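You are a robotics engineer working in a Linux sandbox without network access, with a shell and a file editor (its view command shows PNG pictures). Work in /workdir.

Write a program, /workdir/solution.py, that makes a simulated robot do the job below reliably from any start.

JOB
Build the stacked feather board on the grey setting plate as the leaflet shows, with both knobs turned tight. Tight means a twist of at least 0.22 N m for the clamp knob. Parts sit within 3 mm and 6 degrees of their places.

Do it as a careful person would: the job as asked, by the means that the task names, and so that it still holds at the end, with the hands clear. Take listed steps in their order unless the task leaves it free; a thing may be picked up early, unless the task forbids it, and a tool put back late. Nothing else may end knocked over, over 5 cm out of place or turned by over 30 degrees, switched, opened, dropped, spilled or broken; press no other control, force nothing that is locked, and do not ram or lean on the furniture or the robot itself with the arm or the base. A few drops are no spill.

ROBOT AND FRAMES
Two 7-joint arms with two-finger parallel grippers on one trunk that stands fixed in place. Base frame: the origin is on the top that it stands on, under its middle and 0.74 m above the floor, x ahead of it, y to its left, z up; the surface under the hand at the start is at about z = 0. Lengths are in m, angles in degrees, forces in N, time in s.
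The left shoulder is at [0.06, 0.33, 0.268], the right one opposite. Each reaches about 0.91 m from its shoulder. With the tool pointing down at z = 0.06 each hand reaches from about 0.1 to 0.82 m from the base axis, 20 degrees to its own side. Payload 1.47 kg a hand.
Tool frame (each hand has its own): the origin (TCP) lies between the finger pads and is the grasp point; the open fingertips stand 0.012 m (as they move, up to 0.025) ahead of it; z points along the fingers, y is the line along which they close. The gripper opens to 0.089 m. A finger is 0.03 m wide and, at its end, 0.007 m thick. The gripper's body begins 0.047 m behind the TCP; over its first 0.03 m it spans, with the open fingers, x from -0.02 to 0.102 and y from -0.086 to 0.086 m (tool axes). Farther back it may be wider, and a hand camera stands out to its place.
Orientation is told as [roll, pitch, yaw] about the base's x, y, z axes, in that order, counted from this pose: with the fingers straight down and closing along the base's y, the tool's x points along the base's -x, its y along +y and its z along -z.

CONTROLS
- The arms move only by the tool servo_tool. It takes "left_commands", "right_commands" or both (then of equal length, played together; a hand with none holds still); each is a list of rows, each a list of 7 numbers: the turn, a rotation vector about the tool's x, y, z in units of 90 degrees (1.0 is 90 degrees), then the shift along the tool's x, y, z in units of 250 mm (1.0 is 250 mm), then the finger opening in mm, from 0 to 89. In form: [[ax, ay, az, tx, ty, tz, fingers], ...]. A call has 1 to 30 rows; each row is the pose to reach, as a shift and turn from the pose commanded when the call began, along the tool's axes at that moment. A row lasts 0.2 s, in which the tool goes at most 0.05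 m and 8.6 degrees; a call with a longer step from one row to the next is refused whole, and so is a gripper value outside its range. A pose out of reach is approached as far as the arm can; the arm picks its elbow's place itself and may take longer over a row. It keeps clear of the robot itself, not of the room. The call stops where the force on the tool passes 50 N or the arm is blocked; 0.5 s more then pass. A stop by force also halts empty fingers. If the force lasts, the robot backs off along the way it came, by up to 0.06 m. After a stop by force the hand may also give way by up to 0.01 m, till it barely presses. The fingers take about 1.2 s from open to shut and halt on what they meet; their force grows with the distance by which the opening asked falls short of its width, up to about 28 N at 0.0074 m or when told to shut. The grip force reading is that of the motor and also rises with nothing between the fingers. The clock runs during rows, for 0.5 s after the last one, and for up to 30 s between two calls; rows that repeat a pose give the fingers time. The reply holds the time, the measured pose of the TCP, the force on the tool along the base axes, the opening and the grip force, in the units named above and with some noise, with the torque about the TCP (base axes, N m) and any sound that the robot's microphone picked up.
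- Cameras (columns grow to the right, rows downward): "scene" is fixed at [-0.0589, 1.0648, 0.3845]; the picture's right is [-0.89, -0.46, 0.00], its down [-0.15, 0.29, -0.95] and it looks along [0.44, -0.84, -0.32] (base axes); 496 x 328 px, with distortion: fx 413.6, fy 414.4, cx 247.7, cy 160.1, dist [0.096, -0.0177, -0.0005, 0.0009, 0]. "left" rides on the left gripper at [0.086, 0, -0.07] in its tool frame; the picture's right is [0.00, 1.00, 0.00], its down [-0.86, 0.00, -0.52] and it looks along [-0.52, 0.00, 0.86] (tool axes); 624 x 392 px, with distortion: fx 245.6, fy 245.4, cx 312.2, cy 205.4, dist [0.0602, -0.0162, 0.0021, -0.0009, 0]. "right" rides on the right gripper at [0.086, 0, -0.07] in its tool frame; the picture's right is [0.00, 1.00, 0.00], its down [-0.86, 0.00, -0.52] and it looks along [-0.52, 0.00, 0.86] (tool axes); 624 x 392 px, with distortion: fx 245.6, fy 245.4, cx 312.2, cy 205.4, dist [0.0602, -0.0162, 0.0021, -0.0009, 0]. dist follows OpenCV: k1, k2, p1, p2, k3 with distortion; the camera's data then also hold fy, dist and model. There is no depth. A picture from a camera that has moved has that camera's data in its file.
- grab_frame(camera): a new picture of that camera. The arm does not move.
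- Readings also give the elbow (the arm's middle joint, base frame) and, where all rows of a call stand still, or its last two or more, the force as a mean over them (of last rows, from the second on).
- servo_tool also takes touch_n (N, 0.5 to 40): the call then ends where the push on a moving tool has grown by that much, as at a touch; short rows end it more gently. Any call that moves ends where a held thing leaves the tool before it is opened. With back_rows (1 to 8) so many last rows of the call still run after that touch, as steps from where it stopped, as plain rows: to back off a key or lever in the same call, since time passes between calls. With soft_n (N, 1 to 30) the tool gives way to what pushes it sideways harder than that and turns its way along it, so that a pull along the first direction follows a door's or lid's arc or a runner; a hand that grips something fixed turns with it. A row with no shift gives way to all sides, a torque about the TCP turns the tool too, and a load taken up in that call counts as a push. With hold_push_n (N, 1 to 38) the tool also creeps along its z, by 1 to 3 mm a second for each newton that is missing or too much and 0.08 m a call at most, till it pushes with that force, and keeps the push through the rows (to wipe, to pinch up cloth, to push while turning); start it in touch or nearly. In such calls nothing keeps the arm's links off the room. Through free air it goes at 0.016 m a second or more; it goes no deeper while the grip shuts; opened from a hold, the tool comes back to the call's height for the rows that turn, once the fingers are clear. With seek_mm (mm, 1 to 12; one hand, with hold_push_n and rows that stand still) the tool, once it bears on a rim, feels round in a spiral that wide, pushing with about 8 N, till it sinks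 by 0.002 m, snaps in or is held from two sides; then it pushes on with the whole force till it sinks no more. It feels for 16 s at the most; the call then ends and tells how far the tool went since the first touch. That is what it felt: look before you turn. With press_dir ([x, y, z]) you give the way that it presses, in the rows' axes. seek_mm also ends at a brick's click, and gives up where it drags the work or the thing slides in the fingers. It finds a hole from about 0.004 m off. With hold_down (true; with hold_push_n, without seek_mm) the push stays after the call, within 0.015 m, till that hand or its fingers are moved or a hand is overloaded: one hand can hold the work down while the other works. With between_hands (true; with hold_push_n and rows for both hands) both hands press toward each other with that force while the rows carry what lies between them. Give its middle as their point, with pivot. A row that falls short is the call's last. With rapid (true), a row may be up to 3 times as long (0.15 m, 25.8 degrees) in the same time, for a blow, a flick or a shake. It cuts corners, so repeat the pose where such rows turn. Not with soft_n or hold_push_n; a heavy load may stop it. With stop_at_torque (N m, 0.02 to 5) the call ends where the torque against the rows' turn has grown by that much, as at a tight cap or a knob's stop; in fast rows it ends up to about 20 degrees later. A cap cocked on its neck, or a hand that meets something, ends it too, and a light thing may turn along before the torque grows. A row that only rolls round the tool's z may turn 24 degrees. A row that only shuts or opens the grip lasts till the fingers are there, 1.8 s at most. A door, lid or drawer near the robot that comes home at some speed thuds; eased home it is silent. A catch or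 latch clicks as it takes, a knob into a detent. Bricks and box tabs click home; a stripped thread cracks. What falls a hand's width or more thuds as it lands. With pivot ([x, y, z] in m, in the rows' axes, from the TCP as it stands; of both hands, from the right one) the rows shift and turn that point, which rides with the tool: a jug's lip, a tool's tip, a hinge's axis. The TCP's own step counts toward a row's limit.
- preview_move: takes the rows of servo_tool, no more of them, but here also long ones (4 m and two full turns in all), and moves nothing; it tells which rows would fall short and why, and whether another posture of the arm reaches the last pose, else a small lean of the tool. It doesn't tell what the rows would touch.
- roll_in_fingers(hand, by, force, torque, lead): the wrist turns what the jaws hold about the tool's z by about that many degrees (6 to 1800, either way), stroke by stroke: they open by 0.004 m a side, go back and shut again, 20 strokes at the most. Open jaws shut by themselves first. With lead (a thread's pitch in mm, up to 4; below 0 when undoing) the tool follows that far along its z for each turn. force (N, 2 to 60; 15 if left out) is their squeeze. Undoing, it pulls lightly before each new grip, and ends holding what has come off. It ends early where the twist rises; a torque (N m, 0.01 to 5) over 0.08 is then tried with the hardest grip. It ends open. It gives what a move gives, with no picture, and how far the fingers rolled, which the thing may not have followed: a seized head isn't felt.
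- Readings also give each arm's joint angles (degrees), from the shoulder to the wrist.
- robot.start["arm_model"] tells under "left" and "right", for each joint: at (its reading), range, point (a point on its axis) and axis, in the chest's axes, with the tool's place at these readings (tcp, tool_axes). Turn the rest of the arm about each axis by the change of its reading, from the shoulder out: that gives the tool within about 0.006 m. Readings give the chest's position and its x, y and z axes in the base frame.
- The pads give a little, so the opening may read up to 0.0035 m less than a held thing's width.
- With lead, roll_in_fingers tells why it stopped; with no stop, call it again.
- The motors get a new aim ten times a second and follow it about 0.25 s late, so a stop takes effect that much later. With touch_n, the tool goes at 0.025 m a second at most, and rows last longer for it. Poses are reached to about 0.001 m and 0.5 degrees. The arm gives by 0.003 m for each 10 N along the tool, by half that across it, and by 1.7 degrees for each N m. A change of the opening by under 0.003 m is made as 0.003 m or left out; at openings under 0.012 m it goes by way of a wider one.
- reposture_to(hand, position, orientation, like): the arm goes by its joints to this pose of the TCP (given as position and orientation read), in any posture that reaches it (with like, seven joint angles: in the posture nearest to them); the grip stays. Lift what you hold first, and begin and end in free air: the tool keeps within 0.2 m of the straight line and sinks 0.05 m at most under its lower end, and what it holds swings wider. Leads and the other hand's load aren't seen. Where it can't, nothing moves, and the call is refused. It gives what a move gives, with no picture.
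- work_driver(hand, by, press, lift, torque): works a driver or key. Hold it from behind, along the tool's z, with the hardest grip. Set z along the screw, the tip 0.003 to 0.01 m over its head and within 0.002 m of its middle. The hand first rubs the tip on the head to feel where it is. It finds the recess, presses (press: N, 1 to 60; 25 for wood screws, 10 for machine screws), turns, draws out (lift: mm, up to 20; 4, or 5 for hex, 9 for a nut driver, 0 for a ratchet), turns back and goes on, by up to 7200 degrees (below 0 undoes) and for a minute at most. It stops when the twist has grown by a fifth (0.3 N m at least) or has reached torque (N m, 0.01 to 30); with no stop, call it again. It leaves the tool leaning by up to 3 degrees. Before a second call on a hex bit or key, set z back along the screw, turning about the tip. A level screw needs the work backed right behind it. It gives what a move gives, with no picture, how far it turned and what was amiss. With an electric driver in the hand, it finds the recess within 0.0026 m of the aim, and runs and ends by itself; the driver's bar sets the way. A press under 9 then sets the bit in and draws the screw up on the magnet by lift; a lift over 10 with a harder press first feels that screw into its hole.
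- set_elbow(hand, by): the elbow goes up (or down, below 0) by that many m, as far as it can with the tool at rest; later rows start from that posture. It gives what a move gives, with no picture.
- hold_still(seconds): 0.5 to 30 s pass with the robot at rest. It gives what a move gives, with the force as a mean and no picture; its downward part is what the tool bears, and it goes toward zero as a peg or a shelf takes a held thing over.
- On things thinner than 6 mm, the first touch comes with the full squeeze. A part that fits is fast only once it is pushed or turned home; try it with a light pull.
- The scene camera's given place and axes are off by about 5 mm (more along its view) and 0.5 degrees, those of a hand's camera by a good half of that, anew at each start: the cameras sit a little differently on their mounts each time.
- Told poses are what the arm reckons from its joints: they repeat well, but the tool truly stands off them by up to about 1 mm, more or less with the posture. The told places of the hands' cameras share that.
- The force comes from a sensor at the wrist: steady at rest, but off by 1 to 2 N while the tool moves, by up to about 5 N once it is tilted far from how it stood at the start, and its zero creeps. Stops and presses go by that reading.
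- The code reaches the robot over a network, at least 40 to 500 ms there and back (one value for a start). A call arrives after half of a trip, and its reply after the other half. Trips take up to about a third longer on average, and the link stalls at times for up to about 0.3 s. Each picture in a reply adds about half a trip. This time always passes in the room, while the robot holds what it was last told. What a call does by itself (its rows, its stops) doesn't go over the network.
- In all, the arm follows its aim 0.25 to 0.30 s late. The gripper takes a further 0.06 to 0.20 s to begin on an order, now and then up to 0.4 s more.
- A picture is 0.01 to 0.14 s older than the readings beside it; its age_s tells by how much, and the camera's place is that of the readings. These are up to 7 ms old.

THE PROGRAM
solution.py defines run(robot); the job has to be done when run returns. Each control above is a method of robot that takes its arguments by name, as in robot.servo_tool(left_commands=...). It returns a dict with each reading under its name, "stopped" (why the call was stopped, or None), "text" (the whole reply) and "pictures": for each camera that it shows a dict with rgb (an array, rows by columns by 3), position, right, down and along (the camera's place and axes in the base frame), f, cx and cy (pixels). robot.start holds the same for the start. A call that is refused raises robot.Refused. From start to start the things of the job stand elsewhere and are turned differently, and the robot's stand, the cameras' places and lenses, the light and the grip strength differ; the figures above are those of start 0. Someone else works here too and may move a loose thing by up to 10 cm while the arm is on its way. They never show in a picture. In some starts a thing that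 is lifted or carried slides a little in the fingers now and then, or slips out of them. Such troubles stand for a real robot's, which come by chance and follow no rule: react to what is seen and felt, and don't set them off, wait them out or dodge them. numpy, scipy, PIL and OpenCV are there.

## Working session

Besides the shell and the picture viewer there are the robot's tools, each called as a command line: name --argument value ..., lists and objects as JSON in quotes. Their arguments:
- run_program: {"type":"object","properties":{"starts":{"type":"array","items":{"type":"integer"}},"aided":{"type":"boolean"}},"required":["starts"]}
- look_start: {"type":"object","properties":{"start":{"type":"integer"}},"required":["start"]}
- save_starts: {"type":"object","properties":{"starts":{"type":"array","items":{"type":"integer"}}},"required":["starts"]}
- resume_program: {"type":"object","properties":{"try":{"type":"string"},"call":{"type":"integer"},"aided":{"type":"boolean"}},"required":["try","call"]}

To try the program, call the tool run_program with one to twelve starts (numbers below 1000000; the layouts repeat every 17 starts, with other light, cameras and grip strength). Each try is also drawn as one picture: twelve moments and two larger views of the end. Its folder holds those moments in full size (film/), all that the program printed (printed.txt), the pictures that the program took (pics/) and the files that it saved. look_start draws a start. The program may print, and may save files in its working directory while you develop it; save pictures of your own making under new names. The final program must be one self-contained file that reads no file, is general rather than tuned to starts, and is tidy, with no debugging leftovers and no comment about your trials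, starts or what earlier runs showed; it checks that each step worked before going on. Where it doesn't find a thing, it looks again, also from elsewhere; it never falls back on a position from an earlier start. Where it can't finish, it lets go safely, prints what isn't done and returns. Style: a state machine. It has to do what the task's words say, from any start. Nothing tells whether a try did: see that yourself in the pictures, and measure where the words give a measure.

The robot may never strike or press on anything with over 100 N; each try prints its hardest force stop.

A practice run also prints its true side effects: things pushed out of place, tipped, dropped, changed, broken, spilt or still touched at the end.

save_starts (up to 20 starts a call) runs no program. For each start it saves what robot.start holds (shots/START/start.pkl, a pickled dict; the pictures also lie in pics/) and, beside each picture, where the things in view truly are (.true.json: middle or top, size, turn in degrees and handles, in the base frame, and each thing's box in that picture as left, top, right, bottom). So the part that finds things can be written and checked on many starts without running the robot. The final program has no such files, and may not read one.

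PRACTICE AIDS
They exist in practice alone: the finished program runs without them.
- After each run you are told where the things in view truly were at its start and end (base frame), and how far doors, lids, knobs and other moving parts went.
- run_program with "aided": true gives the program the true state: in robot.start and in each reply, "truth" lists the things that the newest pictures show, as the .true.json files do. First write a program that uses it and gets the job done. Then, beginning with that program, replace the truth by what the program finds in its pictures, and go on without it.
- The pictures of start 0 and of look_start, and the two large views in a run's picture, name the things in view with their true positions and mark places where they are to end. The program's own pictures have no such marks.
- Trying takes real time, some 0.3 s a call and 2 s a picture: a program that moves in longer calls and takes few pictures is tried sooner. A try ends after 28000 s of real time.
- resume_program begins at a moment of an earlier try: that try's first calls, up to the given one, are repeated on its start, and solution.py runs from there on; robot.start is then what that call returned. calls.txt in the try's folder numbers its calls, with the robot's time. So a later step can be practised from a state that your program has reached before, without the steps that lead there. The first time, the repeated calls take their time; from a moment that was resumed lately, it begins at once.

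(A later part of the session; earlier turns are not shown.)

```bash
cd /workdir; ls -la . src dev runs; cat src/a_geometry.py src/b_parts.py
```

```text
.:
total 44
drwxr-xr-x  9 agent agent 4096 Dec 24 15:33 .
drwxr-xr-x 22 root  root  4096 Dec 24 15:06 ..
drwxr-xr-x  2 agent agent 4096 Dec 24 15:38 dev
drwxr-xr-x  2 agent agent 4096 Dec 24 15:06 pics
drwxr-xr-x  7 agent agent 4096 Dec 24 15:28 runs
drwxr-xr-x 19 agent agent 4096 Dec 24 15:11 shots
-rw-r--r--  1 agent agent 6077 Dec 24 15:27 solution.py
drwxr-xr-x  2 agent agent 4096 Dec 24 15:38 src
drwxr-xr-x  3 agent agent 4096 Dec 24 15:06 start0
drwxr-xr-x  2 agent agent 4096 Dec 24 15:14 v

dev:
total 52
drwxr-xr-x 2 agent agent 4096 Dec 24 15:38 .
drwxr-xr-x 9 agent agent 4096 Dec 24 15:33 ..
-rw-r--r-- 1 agent agent 1404 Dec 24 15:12 base.py
-rw-r--r-- 1 agent agent 1857 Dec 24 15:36 col.py
-rw-r--r-- 1 agent agent 1058 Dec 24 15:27 exp.py
-rw-r--r-- 1 agent agent 3180 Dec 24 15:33 fitdev.py
-rw-r--r-- 1 agent agent 1913 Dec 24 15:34 fitplate.py
-rw-r--r-- 1 agent agent 2277 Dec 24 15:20 geo.py
-rw-r--r-- 1 agent agent 2220 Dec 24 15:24 kin.py
-rw-r--r-- 1 agent agent 1493 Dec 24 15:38 lib.py
-rw-r--r-- 1 agent agent  319 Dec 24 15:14 show.py
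-rw-r--r-- 1 agent agent 4060 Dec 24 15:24 t.py
-rw-r--r-- 1 agent agent 1651 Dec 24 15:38 testdet.py

runs:
total 28
drwxr-xr-x 7 agent agent 4096 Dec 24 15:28 .
drwxr-xr-x 9 agent agent 4096 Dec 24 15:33 ..
drwxr-xr-x 3 agent agent 4096 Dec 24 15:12 002_start6
drwxr-xr-x 4 agent agent 4096 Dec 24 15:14 003_start0
drwxr-xr-x 4 agent agent 4096 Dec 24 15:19 004_start0
drwxr-xr-x 4 agent agent 4096 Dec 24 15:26 005_start9
drwxr-xr-x 4 agent agent 4096 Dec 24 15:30 006_start9

src:
total 28
drwxr-xr-x 2 agent agent  4096 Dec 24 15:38 .
drwxr-xr-x 9 agent agent  4096 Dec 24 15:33 ..
-rw-r--r-- 1 agent agent  2982 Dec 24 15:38 a_geometry.py
-rw-r--r-- 1 agent agent  3538 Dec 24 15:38 b_parts.py
-rw-r--r-- 1 agent agent 11225 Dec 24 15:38 c_vision.py
import collections
import copy
import functools
import itertools

import cv2
import numpy as np
from scipy import ndimage
from scipy.spatial.transform import Rotation

MM = 0.001
UP = np.array([0.0, 0.0, 1.0])
DOWN = np.diag([-1.0, 1.0, -1.0, 1.0])


# ------------------------------------------------------------------ frames (4 x 4 matrices)

def pose(position=(0, 0, 0), turn=(0, 0, 0)):
    """The frame at a position, turned by a rotation vector in degrees."""
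    T = np.eye(4)
    T[:3, :3] = cv2.Rodrigues(np.radians(np.array(turn, float)))[0]
    T[:3, 3] = position
    return T


def flat(x, y, z=0.0, yaw=0.0):
    return pose((x, y, z), (0, 0, yaw))


def raised(T, height):
    return flat(0, 0, height) @ T


def inv(T):
    return np.linalg.inv(T)


def apply(T, points):
    return np.asarray(points, float) @ T[:3, :3].T + T[:3, 3]


def turn_of(T):
    return Rotation.from_matrix(T[:3, :3]).as_rotvec(degrees=True)


def yaw_of(T):
    return np.degrees(np.arctan2(T[1, 0], T[0, 0]))


def tilt_of(T):
    return np.degrees(np.arccos(min(1.0, abs(T[2, 2]))))


def wrap(angle, period=360.0):
    return (angle + period / 2) % period - period / 2


def norm(v):
    return np.linalg.norm(v, axis=-1)


def apart(A, B):
    """The level distance between two frames."""
    return norm(A[:2, 3] - B[:2, 3])


# ------------------------------------------------------------------ outlines (in mm)

def oblong(width, depth, radius=0.0, x=0.0, y=0.0):
    """The corners of a rectangle with rounded corners, counterclockwise."""
    points = []
    for k, (sx, sy) in enumerate(((1, 1), (-1, 1), (-1, -1), (1, -1))):
        for a in np.radians(90 * k + np.linspace(0, 90, 6 if radius else 1)):
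            points.append((x + sx * (width / 2 - radius) + radius * np.cos(a),
                           y + sy * (depth / 2 - radius) + radius * np.sin(a)))
    return np.array(points)


def circle(radius, x=0.0, y=0.0):
    a = np.radians(np.arange(0, 360, 7.5))
    return np.column_stack([x + radius * np.cos(a), y + radius * np.sin(a)])


def lift(outline, z):
    """An outline in mm as points in m at the height z (mm)."""
    return np.column_stack([outline, np.full(len(outline), z)]) * MM


def rim(outline, z, step, hole=False):
    """Samples along the edge of a level face: rows of position and direction out of the face."""
    a, b = outline, np.roll(outline, -1, axis=0)
    length = norm(b - a)
    end = np.cumsum(length)
    at = np.arange(step / 2, end[-1], step)
    i = np.searchsorted(end, at)
    along = (b - a)[i] / length[i, None]
    points = b[i] - along * (end[i] - at)[:, None]
    outward = np.column_stack([along[:, 1], -along[:, 0], np.zeros(len(i))]) * (-1 if hole else 1)
    directions = (b - a) / np.maximum(length, 1e-9)[:, None]
    corners = a[(directions * np.roll(directions, 1, axis=0)).sum(1) < 0.7]
    clear = np.all(norm(points[:, None] - corners[None]) > 1.2, axis=1)
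    return np.hstack([lift(points, z), outward])[clear]


# ------------------------------------------------------------------ the parts
# A part's frame lies in its underside. Seen from the feathers' side, x runs to the right and y away.

class Shape:
    """A part as its top face: outline and holes in mm, with the bulk that the hands must avoid."""

    def __init__(self, name, outline, height, holes=(), period=360, grain=1.5, bulk=()):
        self.name, self.outline, self.holes = name, np.array(outline, float), list(holes)
        self.height, self.period, self.grain = height * MM, period, grain * MM
        self.edges = np.vstack([rim(self.outline, height, grain * 0.8)]
                               + [rim(hole, height, grain * 0.8, True) for hole in holes])
        self.radius = norm(self.outline).max() * MM
        self.bulk = list(bulk)


def block(x, y, z, width, depth, height, yaw=0.0, rounding=0.0):
    """A box given in mm by its middle and size: its frame, half sizes and the rounding around it."""
    return flat(x * MM, y * MM, z * MM, yaw), np.array([width, depth, height]) * MM / 2, rounding * MM


STUD_X = (-78.0, 78.0)
STUD_TOP = 89 * MM
POCKET_X = (-56.0, -24.0, 8.0, 40.0, 72.0)
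GROOVE = flat(0, 15 * MM, 9 * MM)
BLADE = flat(-9.8 * MM, -19 * MM, 0, -30)

PLATE = Shape("plate", oblong(230, 139), 18, [oblong(191.4, 20.2, 0, 0, 15)], 360, 4,
              [block(0, 0, 9, 230, 139, 18)])
BAR = Shape("mitre bar", oblong(190, 19), 9, (), 180, 3,
            [block(0, 0, 4.5, 190, 19, 9)] + [block(x, 0, 45, 0, 0, 82, 0, 4) for x in STUD_X])
BODY = Shape("body", np.vstack([oblong(190, 97, 10)[:12], oblong(190, 97, 3)[12:18],
                                [(x + dx, y) for x in POCKET_X
                                 for dx, y in ((-5.2, -48.5), (-8.7, -35.2), (8.7, -35.2), (5.2, -48.5))],
                                oblong(190, 97, 3)[18:]]), 19,
             [oblong(104, 42, 8, 0, 5.5)] + [oblong(8.9, 21, 4.4, x) for x in STUD_X], 360, 2.5,
             [block(0, 37.5, 9.5, 190, 22, 19), block(0, -32, 9.5, 190, 33, 19),
              block(-73.5, 0, 9.5, 43, 97, 19), block(73.5, 0, 9.5, 43, 97, 19)])
FEATHER = Shape("feather", [(8, 13), (-8, 13), (-4.5, 0), (-4.5, -2), (-24.1, -36), (-15.1, -36),
                            (4.5, -2), (4.5, 0)], 16, (), 360, 1.2,
                [block(0, 6, 8, 14, 14, 16), block(-9.8, -19, 8, 8, 42, 16, -30)])
SPACER = Shape("spacer", circle(14), 28, [circle(4.35)], 0, 1.2, [block(0, 0, 14, 0, 0, 0, 0, 17)])
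_LOBES = np.radians(np.arange(0, 360, 4))
KNOB = Shape("knob", (19.5 + 2.4 * np.cos(5 * _LOBES))[:, None]
             * np.column_stack([np.cos(_LOBES), np.sin(_LOBES)]), 25, [circle(6.2)], 72, 1.2,
             [block(0, 0, 14, 16, 16, 0, 0, 13)])


# ------------------------------------------------------------------ the hand

def tip_reach(opening):
    """How far the fingertips stand ahead of the TCP at an opening in mm."""
    return np.sqrt(0.055 ** 2 - (opening * MM / 2 - 0.009) ** 2) - 0.030


def finger_boxes(opening):
    """Corners of boxes around the fingers and their links in the tool's frame."""
    half, tip = opening * MM / 2, tip_reach(opening)
    return [np.array(list(itertools.product((-0.0165, 0.0165), (side * (half + inner), side * (half + outer)),
                                            (tip - low, tip - high))))
            for side in (1, -1)
            for inner, outer, low, high in ((-0.001, 0.008, -0.001, 0.04), (0.0, 0.015, 0.011, 0.04),
                                            (-0.002, 0.024, 0.036, 0.06), (0.0, 0.05, 0.055, 0.085))]
```

```bash
cd /workdir; cat src/c_vision.py
```

```text
# ------------------------------------------------------------------ pictures

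def camera_frame(picture):
    T = np.eye(4)
    axes = np.column_stack([picture["right"], picture["down"], picture["along"]])
    T[:3, :3] = Rotation.from_matrix(axes).as_matrix()
    T[:3, 3] = picture["position"]
    return T


class View:
    """A picture of a hand's camera, with the tool's pose and a mask of what is hidden in it."""

    def __init__(self, picture, tool, mount, opening):
        self.rgb = picture["rgb"].astype(np.float32)
        self.focal = np.array([picture["f"], picture["fy"]])
        self.centre = np.array([picture["cx"], picture["cy"]])
        self.dist = picture["dist"]
        self.tool, self.mount = tool, mount
        self.hidden = np.ones(self.rgb.shape[:2], np.uint8)
        self.hidden[3:-3, 3:-3] = 0
        self.hide([apply(tool, box) for box in finger_boxes(opening)], 3)

    @property
    def camera(self):
        return self.tool @ self.mount

    def pixels(self, points):
        """Where points given in the camera's frame show; those far outside the view go off the picture."""
        depth = np.maximum(points[..., 2], 0.003)
        x, y = np.clip(points[..., 0] / depth, -1.9, 1.9), np.clip(points[..., 1] / depth, -1.5, 1.5)
        k1, k2, p1, p2, k3 = self.dist
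        r2 = x * x + y * y
        k = 1 + r2 * (k1 + r2 * (k2 + r2 * k3))
        return np.stack([x * k + 2 * p1 * x * y + p2 * (r2 + 2 * x * x),
                         y * k + 2 * p2 * x * y + p1 * (r2 + 2 * y * y)], -1) * self.focal + self.centre

    def project(self, points):
        return self.pixels(apply(inv(self.camera), points))

    def colours(self, pixels):
        grid = pixels.astype(np.float32)
        return np.maximum(cv2.remap(self.rgb, grid[..., 0], grid[..., 1], cv2.INTER_CUBIC), 0)

    def shows(self, pixels):
        rows, columns = self.hidden.shape
        return self.hidden[np.clip(pixels[..., 1].round(), 0, rows - 1).astype(int),
                           np.clip(pixels[..., 0].round(), 0, columns - 1).astype(int)] == 0

    def hide(self, solids, margin):
        """Masks what lies behind convex solids, each given by its corners."""
        for corners in solids:
            hull = cv2.convexHull(self.project(corners).round().astype(np.int32))
            cv2.fillConvexPoly(self.hidden, hull, 1)
            cv2.polylines(self.hidden, [hull], True, 1, 2 * margin)

    def without(self, solids, margin=3):
        view = copy.copy(self)
        view.hidden = self.hidden.copy()
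        view.hide(solids, margin)
        return view


# ------------------------------------------------------------------ fitting edges

def trace_edges(view, in_camera, edges, reach):
    """Searches across each edge sample for the place where the face's colour ends.

    Returns the pixels found, the search directions, which samples are in sight and which were found."""
    points = apply(in_camera, edges[:, :3])
    outward = edges[:, 3:] @ in_camera[:3, :3].T
    at = view.pixels(points)
    along = view.pixels(points + 1e-4 * np.cross(in_camera[:3, 2], outward)) - at
    along /= np.maximum(norm(along), 1e-9)[:, None]
    across = np.column_stack([along[:, 1], -along[:, 0]])
    across *= np.sign(((view.pixels(points + 1e-4 * outward) - at) * across).sum(1))[:, None]
    seen = view.shows(at - reach * across) & view.shows(at + reach * across)
    if seen.sum() < 5:
        return at, across, seen, np.zeros_like(seen)
    steps = np.arange(-reach - 3, reach + 3.1, 0.5)
    line = at[:, None] + across[:, None] * steps[:, None]
    profile = sum(view.colours(line + k * along[:, None]) for k in (-1, 0, 1)) / 3
    change = norm(profile[:, 7:-3] - profile[:, 3:-7])
    inner, steps = np.log(profile[:, :-10] + 8), steps[5:-5]
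    face = np.median(inner[seen, max(0, len(steps) // 2 - 3)], axis=0)
    merit = np.sqrt(change) * np.exp(-0.5 * (norm(inner - face) / 0.45) ** 2 - 0.5 * (steps / reach) ** 2)
    row, i = np.arange(len(at)), merit[:, 1:-1].argmax(1) + 1
    for _ in range(3):
        i = np.clip(i + (change[row, i + 1] > change[row, i]) - (change[row, i - 1] > change[row, i]),
                    1, len(steps) - 2)
    before, peak, after = change[row, i - 1], change[row, i], change[row, i + 1]
    offset = steps[i] + 0.25 * np.clip((before - after) / np.minimum(before - 2 * peak + after, -1e-6), -2, 2)
    return at + across * offset[:, None], across, seen, seen & (peak > 9) & (np.abs(offset) < reach)


def align(sightings, place, count, reaches):
    """Finds the `count` unknowns, each of unit spread, that lay edge models on their pictures.

    sightings are pairs of a view and edges; place(x) gives for each the model's frame in the camera's.
    Returns the unknowns, the share of the edge in sight and the share of that which matches."""
    x = np.zeros(count)
    for reach in reaches:
        traced = [trace_edges(view, T, edges, reach) for (view, edges), T in zip(sightings, place(x))]

        def misfit(y):
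            return np.concatenate([((view.pixels(apply(T, edges[found, :3])) - at[found]) * across[found]).sum(1)
                                   for (view, edges), T, (at, across, _, found)
                                   in zip(sightings, place(y), traced)])

        for _ in range(3):
            error = misfit(x)
            slope = np.column_stack([(misfit(x + 0.01 * e) - error) / 0.01 for e in np.eye(count)])
            weight = 1 / (1 + (error / (0.2 * reach)) ** 2) ** 1.5 / 0.6 ** 2
            x = x - np.linalg.solve(slope.T @ (slope * weight[:, None]) + np.eye(count),
                                    slope.T @ (weight * error) + x)
    seen = np.concatenate([t[2] for t in traced])
    return x, seen.mean(), (np.abs(misfit(x)) < 0.7).sum() / max(seen.sum(), 8)


Fit = collections.namedtuple("Fit", "pose seen match")


def fit(views, edges, guess, spread, reaches=(5, 3, 2, 1.5)):
    """Refines a pose; spread says how far it may be off along (mm) and about (degrees) its own axes."""
    spread = np.array(spread, float)
    free = np.flatnonzero(spread)
    to_cameras = [inv(view.camera) for view in views]

    def moved(x):
        change = np.zeros(6)
        change[free] = x * spread[free]
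        return guess @ pose(change[:3] * MM, change[3:])

    x, seen, match = align([(view, edges) for view in views], lambda y: [T @ moved(y) for T in to_cameras],
                           len(free), reaches)
    return Fit(moved(x), seen, match)


# ------------------------------------------------------------------ finding parts on the table

def between(value, low, high, soft):
    return np.clip(np.minimum(value - low, high - value) / soft + 0.5, 0, 1)


COLOUR_OF = {
    "plate": lambda light, green, blue: (between(light, -1.2, -0.15, 0.2) * between(green, 0.03, 0.4, 0.05)
                                         * between(blue, 0.13, 0.5, 0.08)),
    "mitre bar": lambda light, green, blue: (between(light, -0.4, 0.8, 0.15) * between(green, 0.03, 0.3, 0.05)
                                             * between(blue, 0.13, 0.45, 0.08)),
    "body": lambda light, green, blue: between(green, 0.42, 3, 0.2) * between(blue, 0.0, 0.45, 0.1),
    "feather": lambda light, green, blue: (between(light, 0.08, 0.9, 0.14) * between(green, 0.04, 0.2, 0.05)
                                           * between(blue, 0.0, 0.18, 0.05)),
    "spacer": lambda light, green, blue: (between(light, -0.15, 0.8, 0.2) * between(green, 0.06, 0.3, 0.05)
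                                          * between(blue, 0.16, 0.45, 0.08)),
    "knob": lambda light, green, blue: between(light, -5, -0.8, 0.3) * between(green, -0.1, 0.4, 0.1),
}


def tints(rgb):
    """Lightness, green over red and blue over green, as logarithms."""
    log = np.log(rgb + 4)
    return np.stack([log.mean(-1), log[..., 1] - log[..., 0], log[..., 2] - log[..., 1]], -1)


def against_wood(view):
    """The picture's tints less those of the bare table near each pixel."""
    tint = tints(cv2.GaussianBlur(view.rgb, (0, 0), 0.6))
    small = cv2.resize(tint, None, fx=0.25, fy=0.25, interpolation=cv2.INTER_AREA)
    warmth = -small[..., 1] - small[..., 2]
    lit = (small[..., 0] > 3.9) & (warmth < 0.85)
    usual = np.median(small[lit & (warmth >= np.percentile(warmth[lit], 93) - 0.1)], axis=0)
    bare = ((np.abs(small[..., 1] - usual[1]) < 0.065) & (np.abs(small[..., 2] - usual[2]) < 0.08)
            & (small[..., 0] > usual[0] - 0.7)).astype(np.float32)
    total, weight = 1e-5 * usual, 1e-5
    for width, share in ((7, 1), (25, 0.03)):
        total = total + share * cv2.GaussianBlur(small * bare[..., None], (0, 0), width)
        weight = weight + share * cv2.GaussianBlur(bare, (0, 0), width)[..., None]
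    return tint - cv2.resize((total / weight).astype(np.float32), tint.shape[1::-1])


def plan_view(view, image, middle, span, height, grain):
    """The image laid on a level square: its values, which are in sight, and the cells' places."""
    steps = np.arange(-span, span, grain)
    cells = np.stack(np.meshgrid(middle[0] + steps, middle[1] + steps, [height], indexing="xy"), -1)[:, :, 0]
    pixels = view.project(cells).astype(np.float32)
    return cv2.remap(image, pixels[..., 0], pixels[..., 1], cv2.INTER_LINEAR), view.shows(pixels), cells


@functools.lru_cache(None)
def stencil(shape, yaw):
    """Weights that reward the part's colour on its top face and punish it just outside."""
    size = int(shape.radius / shape.grain) + 5
    face = np.zeros((2 * size + 1,) * 2, np.uint8)
    for k, outline in enumerate([shape.outline] + (shape.holes if shape is not PLATE else [])):
        corners = apply(flat(0, 0, 0, yaw), lift(outline, 0))[:, :2] / shape.grain + size
        cv2.fillPoly(face, [(corners * 16).round().astype(np.int32)], int(k == 0), shift=4)
    ring = cv2.dilate(face, np.ones((3, 3), np.uint8), iterations=3) - face
    return (face / face.sum() - ring / ring.sum()).astype(np.float32)


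def detect(view, shape, middle, span, tint=None):
    """The upright parts of one shape on the table within a square about `middle`."""
    tint = against_wood(view) if tint is None else tint
    likeness = COLOUR_OF[shape.name](*np.moveaxis(tint, -1, 0)).astype(np.float32)
    image, visible, cells = plan_view(view, likeness, middle, span + shape.radius, shape.height, shape.grain)
    image *= visible
    yaws = np.arange(0, shape.period, 4 if shape.radius > 0.05 else 8) if shape.period else [0]
    if shape is PLATE:
        yaws = np.arange(-178, 0, 4)
    best, best_yaw = np.zeros_like(image), np.zeros_like(image)
    for yaw in yaws:
        score = cv2.filter2D(image, -1, stencil(shape, yaw), borderType=cv2.BORDER_CONSTANT)
        best_yaw[score > best] = yaw
        best = np.maximum(best, score)
    peaks = (best > 0.33) & (best == ndimage.maximum_filter(best, int(shape.radius / shape.grain)))
    found = []
    for row, column in sorted(np.argwhere(peaks), key=lambda cell: -best[tuple(cell)])[:16]:
        guess = flat(*cells[row, column, :2], 0, best_yaw[row, column])
        result = fit([view], shape.edges, guess, (3, 3, 0, 0, 0, 5 if shape.period else 0), (4, 3, 2, 1.5))
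        found.append((result, best[row, column]))
    return found
```

```bash
cd /workdir; cat dev/kin.py dev/lib.py dev/base.py dev/testdet.py; cat solution.py
```

```text
def rot(axis, angle):
    x, y, z = axis
    K = np.array([[0, -z, y], [z, 0, -x], [-y, x, 0.]])
    return np.eye(3) + np.sin(angle) * K + (1 - np.cos(angle)) * (K @ K)
class Chain:
    def __init__(s, start, hand):
        m = start['arm_model'][hand]
        s.at = np.array(m['at']); s.range = np.array(m['range'])
        s.point = np.array(m['point']) + start['chest position']
        s.axis = np.array(m['axis']); s.axis /= np.linalg.norm(s.axis, axis=1)[:, None]
        s.tcp = np.array(m['tcp']) + start['chest position']
        s.R = Rot.from_matrix(np.array(m['tool_axes']).T).as_matrix()
    def fk(s, q):
        R, t = np.eye(3), np.zeros(3); pts = []; axs = []
        for i, a in enumerate(np.radians(q - s.at)):
            pts.append(R @ s.point[i] + t); axs.append(R @ s.axis[i])
            Q = rot(s.axis[i], a)
            t = t + R @ (s.point[i] - Q @ s.point[i]); R = R @ Q
        return R @ s.tcp + t, R @ s.R, np.array(pts), np.array(axs)
    def solve(s, q, p, R, swing=None):
        q = np.array(q, float)
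        for _ in range(40):
            pq, Rq, pts, axs = s.fk(q)
            e = np.r_[p - pq, 0.3 * Rot.from_matrix(R @ Rq.T).as_rotvec()]
            J = np.vstack([np.cross(axs, pq - pts).T, 0.3 * axs.T])
            if swing is not None:
                e = np.r_[e, 0.2 * (np.sin(np.radians(swing)) - axs[3, 2])]
                J = np.vstack([J, 0.2 * np.cross(axs, axs[3])[:, 2] * (np.arange(7) < 3)])
            if np.linalg.norm(e) < 3e-4:
                return (q + 180) % 360 - 180 + np.where(np.arange(7) == 3, 360 * ((q + 180) % 360 - 180 < -90), 0)
            dq = np.degrees(J.T @ np.linalg.solve(J @ J.T + 2e-4 * np.eye(len(e)), e))
            q += dq * min(1, 20 / np.abs(dq).max())
        return None
    def ik(s, p, R, swing=0., flip=False):
        d = p - 0.2 * R[:, 2] - s.point[0]
        az = np.degrees(np.arctan2(d[1], d[0])) * s.axis[0][2]
        far = np.hypot(d[0], d[1])
        q = np.array([az, 130 * (far - 0.35), 0, 205 - 190 * far, 180 * flip, -30 if flip else 45, 0.])
        _, Rq, _, axs = s.fk(q)
        q[6] = np.degrees(np.arctan2(np.cross(Rq[:, 0], R[:, 0]) @ axs[6], Rq[:, 0] @ R[:, 0]))
        return s.solve(q, p, R, swing)
import glob,pickle,json,time,sys
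exec(''.join(open(f).read() for f in sorted(glob.glob('/workdir/src/[a-z]_*.py'))))
np.set_printoptions(precision=3,suppress=True,linewidth=170)
def load(f): return pickle.load(open(f,'rb'))
_a=np.radians(31.1); CAM=np.eye(4); CAM[:3,:3]=np.array([[0,1,0],[-np.cos(_a),0,-np.sin(_a)],[-np.sin(_a),0,np.cos(_a)]]).T; CAM[:3,3]=[0.086,0,-0.07]
def mkview(p,g=88.8): return View(p,camera_frame(p)@inv(CAM),CAM,g)
OFF={'feather':(-0.008,-0.0115),'feather board body':(0,-0.0065),'clamp knob':(0.002,0),'spacer':(0,0),'mitre bar':(0,0)}
SH={'feather':FEATHER,'feather board body':BODY,'clamp knob':KNOB,'spacer':SPACER,'mitre bar':BAR}
def true_pose(t): return flat(t['centre'][0],t['centre'][1],t['foot_top_z'][0],t['yaw'])@flat(-OFF[t['name']][0],-OFF[t['name']][1])
def overlay(v,items,k=2.0,crop=None,mask=False,gamma=1.0):
    im=v.rgb[...,::-1].copy()
    if mask: im[v.hidden>0]=im[v.hidden>0]*0.7+[40,0,40]
    im=cv2.resize((255*(im/255)**gamma).clip(0,255).astype(np.uint8),None,fx=k,fy=k,interpolation=cv2.INTER_CUBIC)
    for P,col in items:
        for u in v.project(P): cv2.circle(im,tuple(int(x) for x in ((u+0.5)*k-0.5)*16),12,col,-1,cv2.LINE_AA,4)
    if crop: im=im[int(crop[1]*k):int(crop[3]*k),int(crop[0]*k):int(crop[2]*k)]
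    return im[::-1,::-1]
def sheet(ims,n,name='a'):
    ims=list(ims)
    while len(ims)%n: ims.append(ims[0]*0)
    cv2.imwrite(f'/workdir/v/{name}.png',np.vstack([np.hstack(ims[i:i+n]) for i in range(0,len(ims),n)]))
import numpy as np, cv2, pickle, time
from scipy.spatial.transform import Rotation as Rot
R0=np.diag([-1.,1,-1])
def rpy(r,p,y): return Rot.from_euler('xyz',[r,p,y],degrees=True).as_matrix()@R0
class Bot:
    def __init__(s,robot):
        s.r=robot; s.last=robot.start; s.open={'left':88.8,'right':88.8}; s.n=0
    def pose(s,h):
        return np.array(s.last[h+'_position'],float), rpy(*s.last[h+'_orientation'])
    def move(s,h,p,R=None,g=None,step=0.045,rstep=8.,hold=0,**kw):
        p=np.array(p,float)
        for it in range(6):
            p0,Ra=s.pose(h)
            Rb=Ra if R is None else R
            if g is not None: s.open[h]=g
            rv=Rot.from_matrix(Ra.T@Rb).as_rotvec(); d=Ra.T@(p-p0)
            n=int(max(1,np.ceil(np.linalg.norm(d)/step),np.ceil(np.degrees(np.linalg.norm(rv))/rstep)))
            rows=[list(rv*k/n/(np.pi/2))+list(d*k/n/0.25)+[s.open[h]] for k in range(1,min(n,30)+1)]
            rows+= [rows[-1]]*min(hold,30-len(rows))
            s.last=s.r.servo_tool(**{h+'_commands':[[float(v) for v in r] for r in rows]},**kw)
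            if n<=30 or s.last['stopped']: break
        return s.last
    def grab(s,c,name):
        r=s.r.grab_frame(camera=c)
        p=r['pictures'][c]
        pickle.dump(dict(pic=p,reply={k:v for k,v in r.items() if k!='pictures'},last={k:v for k,v in s.last.items() if k!='pictures'}),open(f'{name}.pkl','wb'))
        return r
from lib import *
R={}
t0=time.time()
for s in range(17):
    st=load(f'../shots/{s}/start.pkl')
    truth={}
    for c in ('scene','left','right'):
        for t in json.load(open(f'../shots/{s}/pics/000_{c}.true.json'))['things']:
            if t['name'] in SH: truth[(t['name'],tuple(t['centre']))]=t
    for h in ('left','right'):
        v=mkview(st['pictures'][h]); tint=against_wood(v); mid=(0.4,v.camera[1,3])
        for sh in (PLATE,BAR,BODY,FEATHER,SPACER,KNOB):
            got=set()
            for f,sc in detect(v,sh,mid,0.28,tint):
                c=[(apart(f.pose,true_pose(t)),wrap(yaw_of(f.pose)-t['yaw'],sh.period or 1),k) for k,t in truth.items() if SH[t['name']] is sh]
                d,a,k=min(c) if c else (9,0,0)
                good=d<0.01 and abs(a)<8
                if sh is PLATE: 
                    if f.match>0.5 and f.seen>0.5: print(s,h,'plate',f.pose[:2,3],yaw_of(f.pose).round(1),round(sc,2),round(f.seen,2),round(f.match,2))
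                    continue
                if good: got.add(k)
                R.setdefault((sh.name,good),[]).append((sc,f.seen,f.match,d*1000,abs(a)))
                if not good and f.match>0.55 and f.seen>0.7 and sc>0.4: print('  FALSE',s,h,sh.name,f.pose[:2,3],round(sc,2),round(f.seen,2),round(f.match,2),round(d,3),round(a))
            for k,t in truth.items():
                if SH[t['name']] is sh and k not in got and abs(t['centre'][1]-mid[1])<0.27 and v.shows(v.project(apply(true_pose(t),sh.edges[:,:3]))).all(): print('  MISS',s,h,k)
for k in sorted(R): print(k,len(R[k])); print(np.percentile(R[k],[0,5,50,95,100],axis=0).T[:5 if k[1] else 3])
print(time.time()-t0)
import numpy as np, cv2, pickle, time
from scipy.spatial.transform import Rotation as Rot
R0=np.diag([-1.,1,-1])
def rpy(r,p,y): return Rot.from_euler('xyz',[r,p,y],degrees=True).as_matrix()@R0
class Bot:
    def __init__(s,robot):
        s.r=robot; s.last=robot.start; s.open={'left':88.8,'right':88.8}; s.n=0
    def pose(s,h):
        return np.array(s.last[h+'_position'],float), rpy(*s.last[h+'_orientation'])
    def move(s,h,p,R=None,g=None,step=0.045,rstep=8.,hold=0,**kw):
        p=np.array(p,float)
        for it in range(6):
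            p0,Ra=s.pose(h)
            Rb=Ra if R is None else R
            if g is not None: s.open[h]=g
            rv=Rot.from_matrix(Ra.T@Rb).as_rotvec(); d=Ra.T@(p-p0)
            n=int(max(1,np.ceil(np.linalg.norm(d)/step),np.ceil(np.degrees(np.linalg.norm(rv))/rstep)))
            rows=[list(rv*k/n/(np.pi/2))+list(d*k/n/0.25)+[s.open[h]] for k in range(1,min(n,30)+1)]
            rows+= [rows[-1]]*min(hold,30-len(rows))
            s.last=s.r.servo_tool(**{h+'_commands':[[float(v) for v in r] for r in rows]},**kw)
            if n<=30 or s.last['stopped']: break
        return s.last
    def grab(s,c,name):
        r=s.r.grab_frame(camera=c)
        p=r['pictures'][c]
        pickle.dump(dict(pic=p,reply={k:v for k,v in r.items() if k!='pictures'},last={k:v for k,v in s.last.items() if k!='pictures'}),open(f'{name}.pkl','wb'))
        return r
def rot(axis, angle):
    x, y, z = axis
    K = np.array([[0, -z, y], [z, 0, -x], [-y, x, 0.]])
    return np.eye(3) + np.sin(angle) * K + (1 - np.cos(angle)) * (K @ K)
class Chain:
    def __init__(s, start, hand):
        m = start['arm_model'][hand]
        s.at = np.array(m['at']); s.range = np.array(m['range'])
        s.point = np.array(m['point']) + start['chest position']
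        s.axis = np.array(m['axis']); s.axis /= np.linalg.norm(s.axis, axis=1)[:, None]
        s.tcp = np.array(m['tcp']) + start['chest position']
        s.R = Rot.from_matrix(np.array(m['tool_axes']).T).as_matrix()
    def fk(s, q):
        R, t = np.eye(3), np.zeros(3); pts = []; axs = []
        for i, a in enumerate(np.radians(q - s.at)):
            pts.append(R @ s.point[i] + t); axs.append(R @ s.axis[i])
            Q = rot(s.axis[i], a)
            t = t + R @ (s.point[i] - Q @ s.point[i]); R = R @ Q
        return R @ s.tcp + t, R @ s.R, np.array(pts), np.array(axs)
    def solve(s, q, p, R, swing=None):
        q = np.array(q, float)
        for _ in range(40):
            pq, Rq, pts, axs = s.fk(q)
            e = np.r_[p - pq, 0.3 * Rot.from_matrix(R @ Rq.T).as_rotvec()]
            J = np.vstack([np.cross(axs, pq - pts).T, 0.3 * axs.T])
            if swing is not None:
                e = np.r_[e, 0.2 * (np.sin(np.radians(swing)) - axs[3, 2])]
                J = np.vstack([J, 0.2 * np.cross(axs, axs[3])[:, 2] * (np.arange(7) < 3)])
            if np.linalg.norm(e) < 3e-4:
                return (q + 180) % 360 - 180 + np.where(np.arange(7) == 3, 360 * ((q + 180) % 360 - 180 < -90), 0)
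            dq = np.degrees(J.T @ np.linalg.solve(J @ J.T + 2e-4 * np.eye(len(e)), e))
            q += dq * min(1, 20 / np.abs(dq).max())
        return None
    def ik(s, p, R, swing=0., flip=False):
        d = p - 0.2 * R[:, 2] - s.point[0]
        az = np.degrees(np.arctan2(d[1], d[0])) * s.axis[0][2]
        far = np.hypot(d[0], d[1])
        q = np.array([az, 130 * (far - 0.35), 0, 205 - 190 * far, 180 * flip, -30 if flip else 45, 0.])
        _, Rq, _, axs = s.fk(q)
        q[6] = np.degrees(np.arctan2(np.cross(Rq[:, 0], R[:, 0]) @ axs[6], Rq[:, 0] @ R[:, 0]))
        return s.solve(q, p, R, swing)
def ori(R): return [float(v) for v in Rot.from_matrix(R@R0.T).as_euler('xyz',degrees=True)]
class X(Bot):
    def __init__(s,robot):
        super().__init__(robot); s.C={h:Chain(robot.start,h) for h in ('left','right')}; s.cmd={}
        np.set_printoptions(precision=2,suppress=True,linewidth=200)
    def err(s,h):
        p,R=s.cmd[h]; p1,R1=s.pose(h); return (p1-p)*1000,np.degrees(Rot.from_matrix(R1@R.T).as_rotvec())
    def rep(s,h,p,R,sw=0,flip=False):
        p=np.array(p,float); q=s.C[h].ik(p,R,sw,flip)
        try: s.last=s.r.reposture_to(hand=h,position=p.tolist(),orientation=ori(R),like=q.tolist())
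        except s.r.Refused as e: print('refused',e); return False
        s.cmd[h]=(p,R); return True
    def rows(s,h,ds,**kw):
        p0,Ra=s.cmd[h]
        rows=[[0.,0.,0.]+[float(v) for v in Ra.T@np.array(d)/0.25]+[s.open[h]] for d in ds]
        s.last=s.r.servo_tool(**{h+'_commands':rows},**kw); s.cmd[h]=(p0+ds[-1],Ra)
    def rel(s,h,d,n=1,hold=0,**kw):
        s.rows(h,[np.array(d)*k/n for k in list(range(1,n+1))+[n]*hold],**kw)
def run(robot):
    b=X(robot); h='left'
    b.rep('right',[0.2,-0.6,0.25],rpy(0,0,120))
    P=np.array([0.29,0.62,0.09]); b.rep(h,P+[0,0,0.1],rpy(0,0,150)); b.rel(h,[0,0,-0.1],n=5)
    u=np.array([0.23,0.29,0]); u/=np.linalg.norm(u); t=np.array([-u[1],u[0],0]); z=np.array([0,0,1.]); B=np.array([u,t,z])
    def pos(): return B@(b.pose(h)[0]-P)*1000
    for name,d,i in (('tang',t,1),('rad',u,0)):
        o=[]
        for k in [1]*12+[-1]*12:
            b.rel(h,d*k*0.0002); o.append(np.r_[B@(b.cmd[h][0]-P)*1000,pos()])
        o=np.array(o); print(name); print(o[:,i]); print(o[:,3:].T)
    for name,d in (('vert',z*0.01),('vert+t',z*0.01+t*0.004),('vert-t',z*0.01-t*0.004),('vert+u',z*0.01+u*0.004)):
        o=[]
        for k in range(5):
            b.rows(h,[d,d,d*.66,d*.33,d*0]); o.append(np.r_[pos(),b.err(h)[1]])
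        print(name); print(np.array(o).T)
    o=[]
    for k in range(6):
        ds=[0.003*0.72**j*(np.cos(j*2.2+k)*u+np.sin(j*2.2+k)*t) for j in range(10)]+[0*u]
        b.rows(h,ds); o.append(np.r_[pos(),b.err(h)[1]])
    print('dither'); print(np.array(o).T)
    for rep in range(2):
      o=[]
      for k in range(10):
        b.rel(h,-z*0.001); o.append(np.r_[B@b.err(h)[0],b.err(h)[1]])
      print('down 1mm'); print(np.array(o).T); b.rel(h,z*0.01)
    o=[]
    for k in range(5):
        b.rel(h,z*0); o.append(pos())
    print('zero'); print(np.array(o).T)
```

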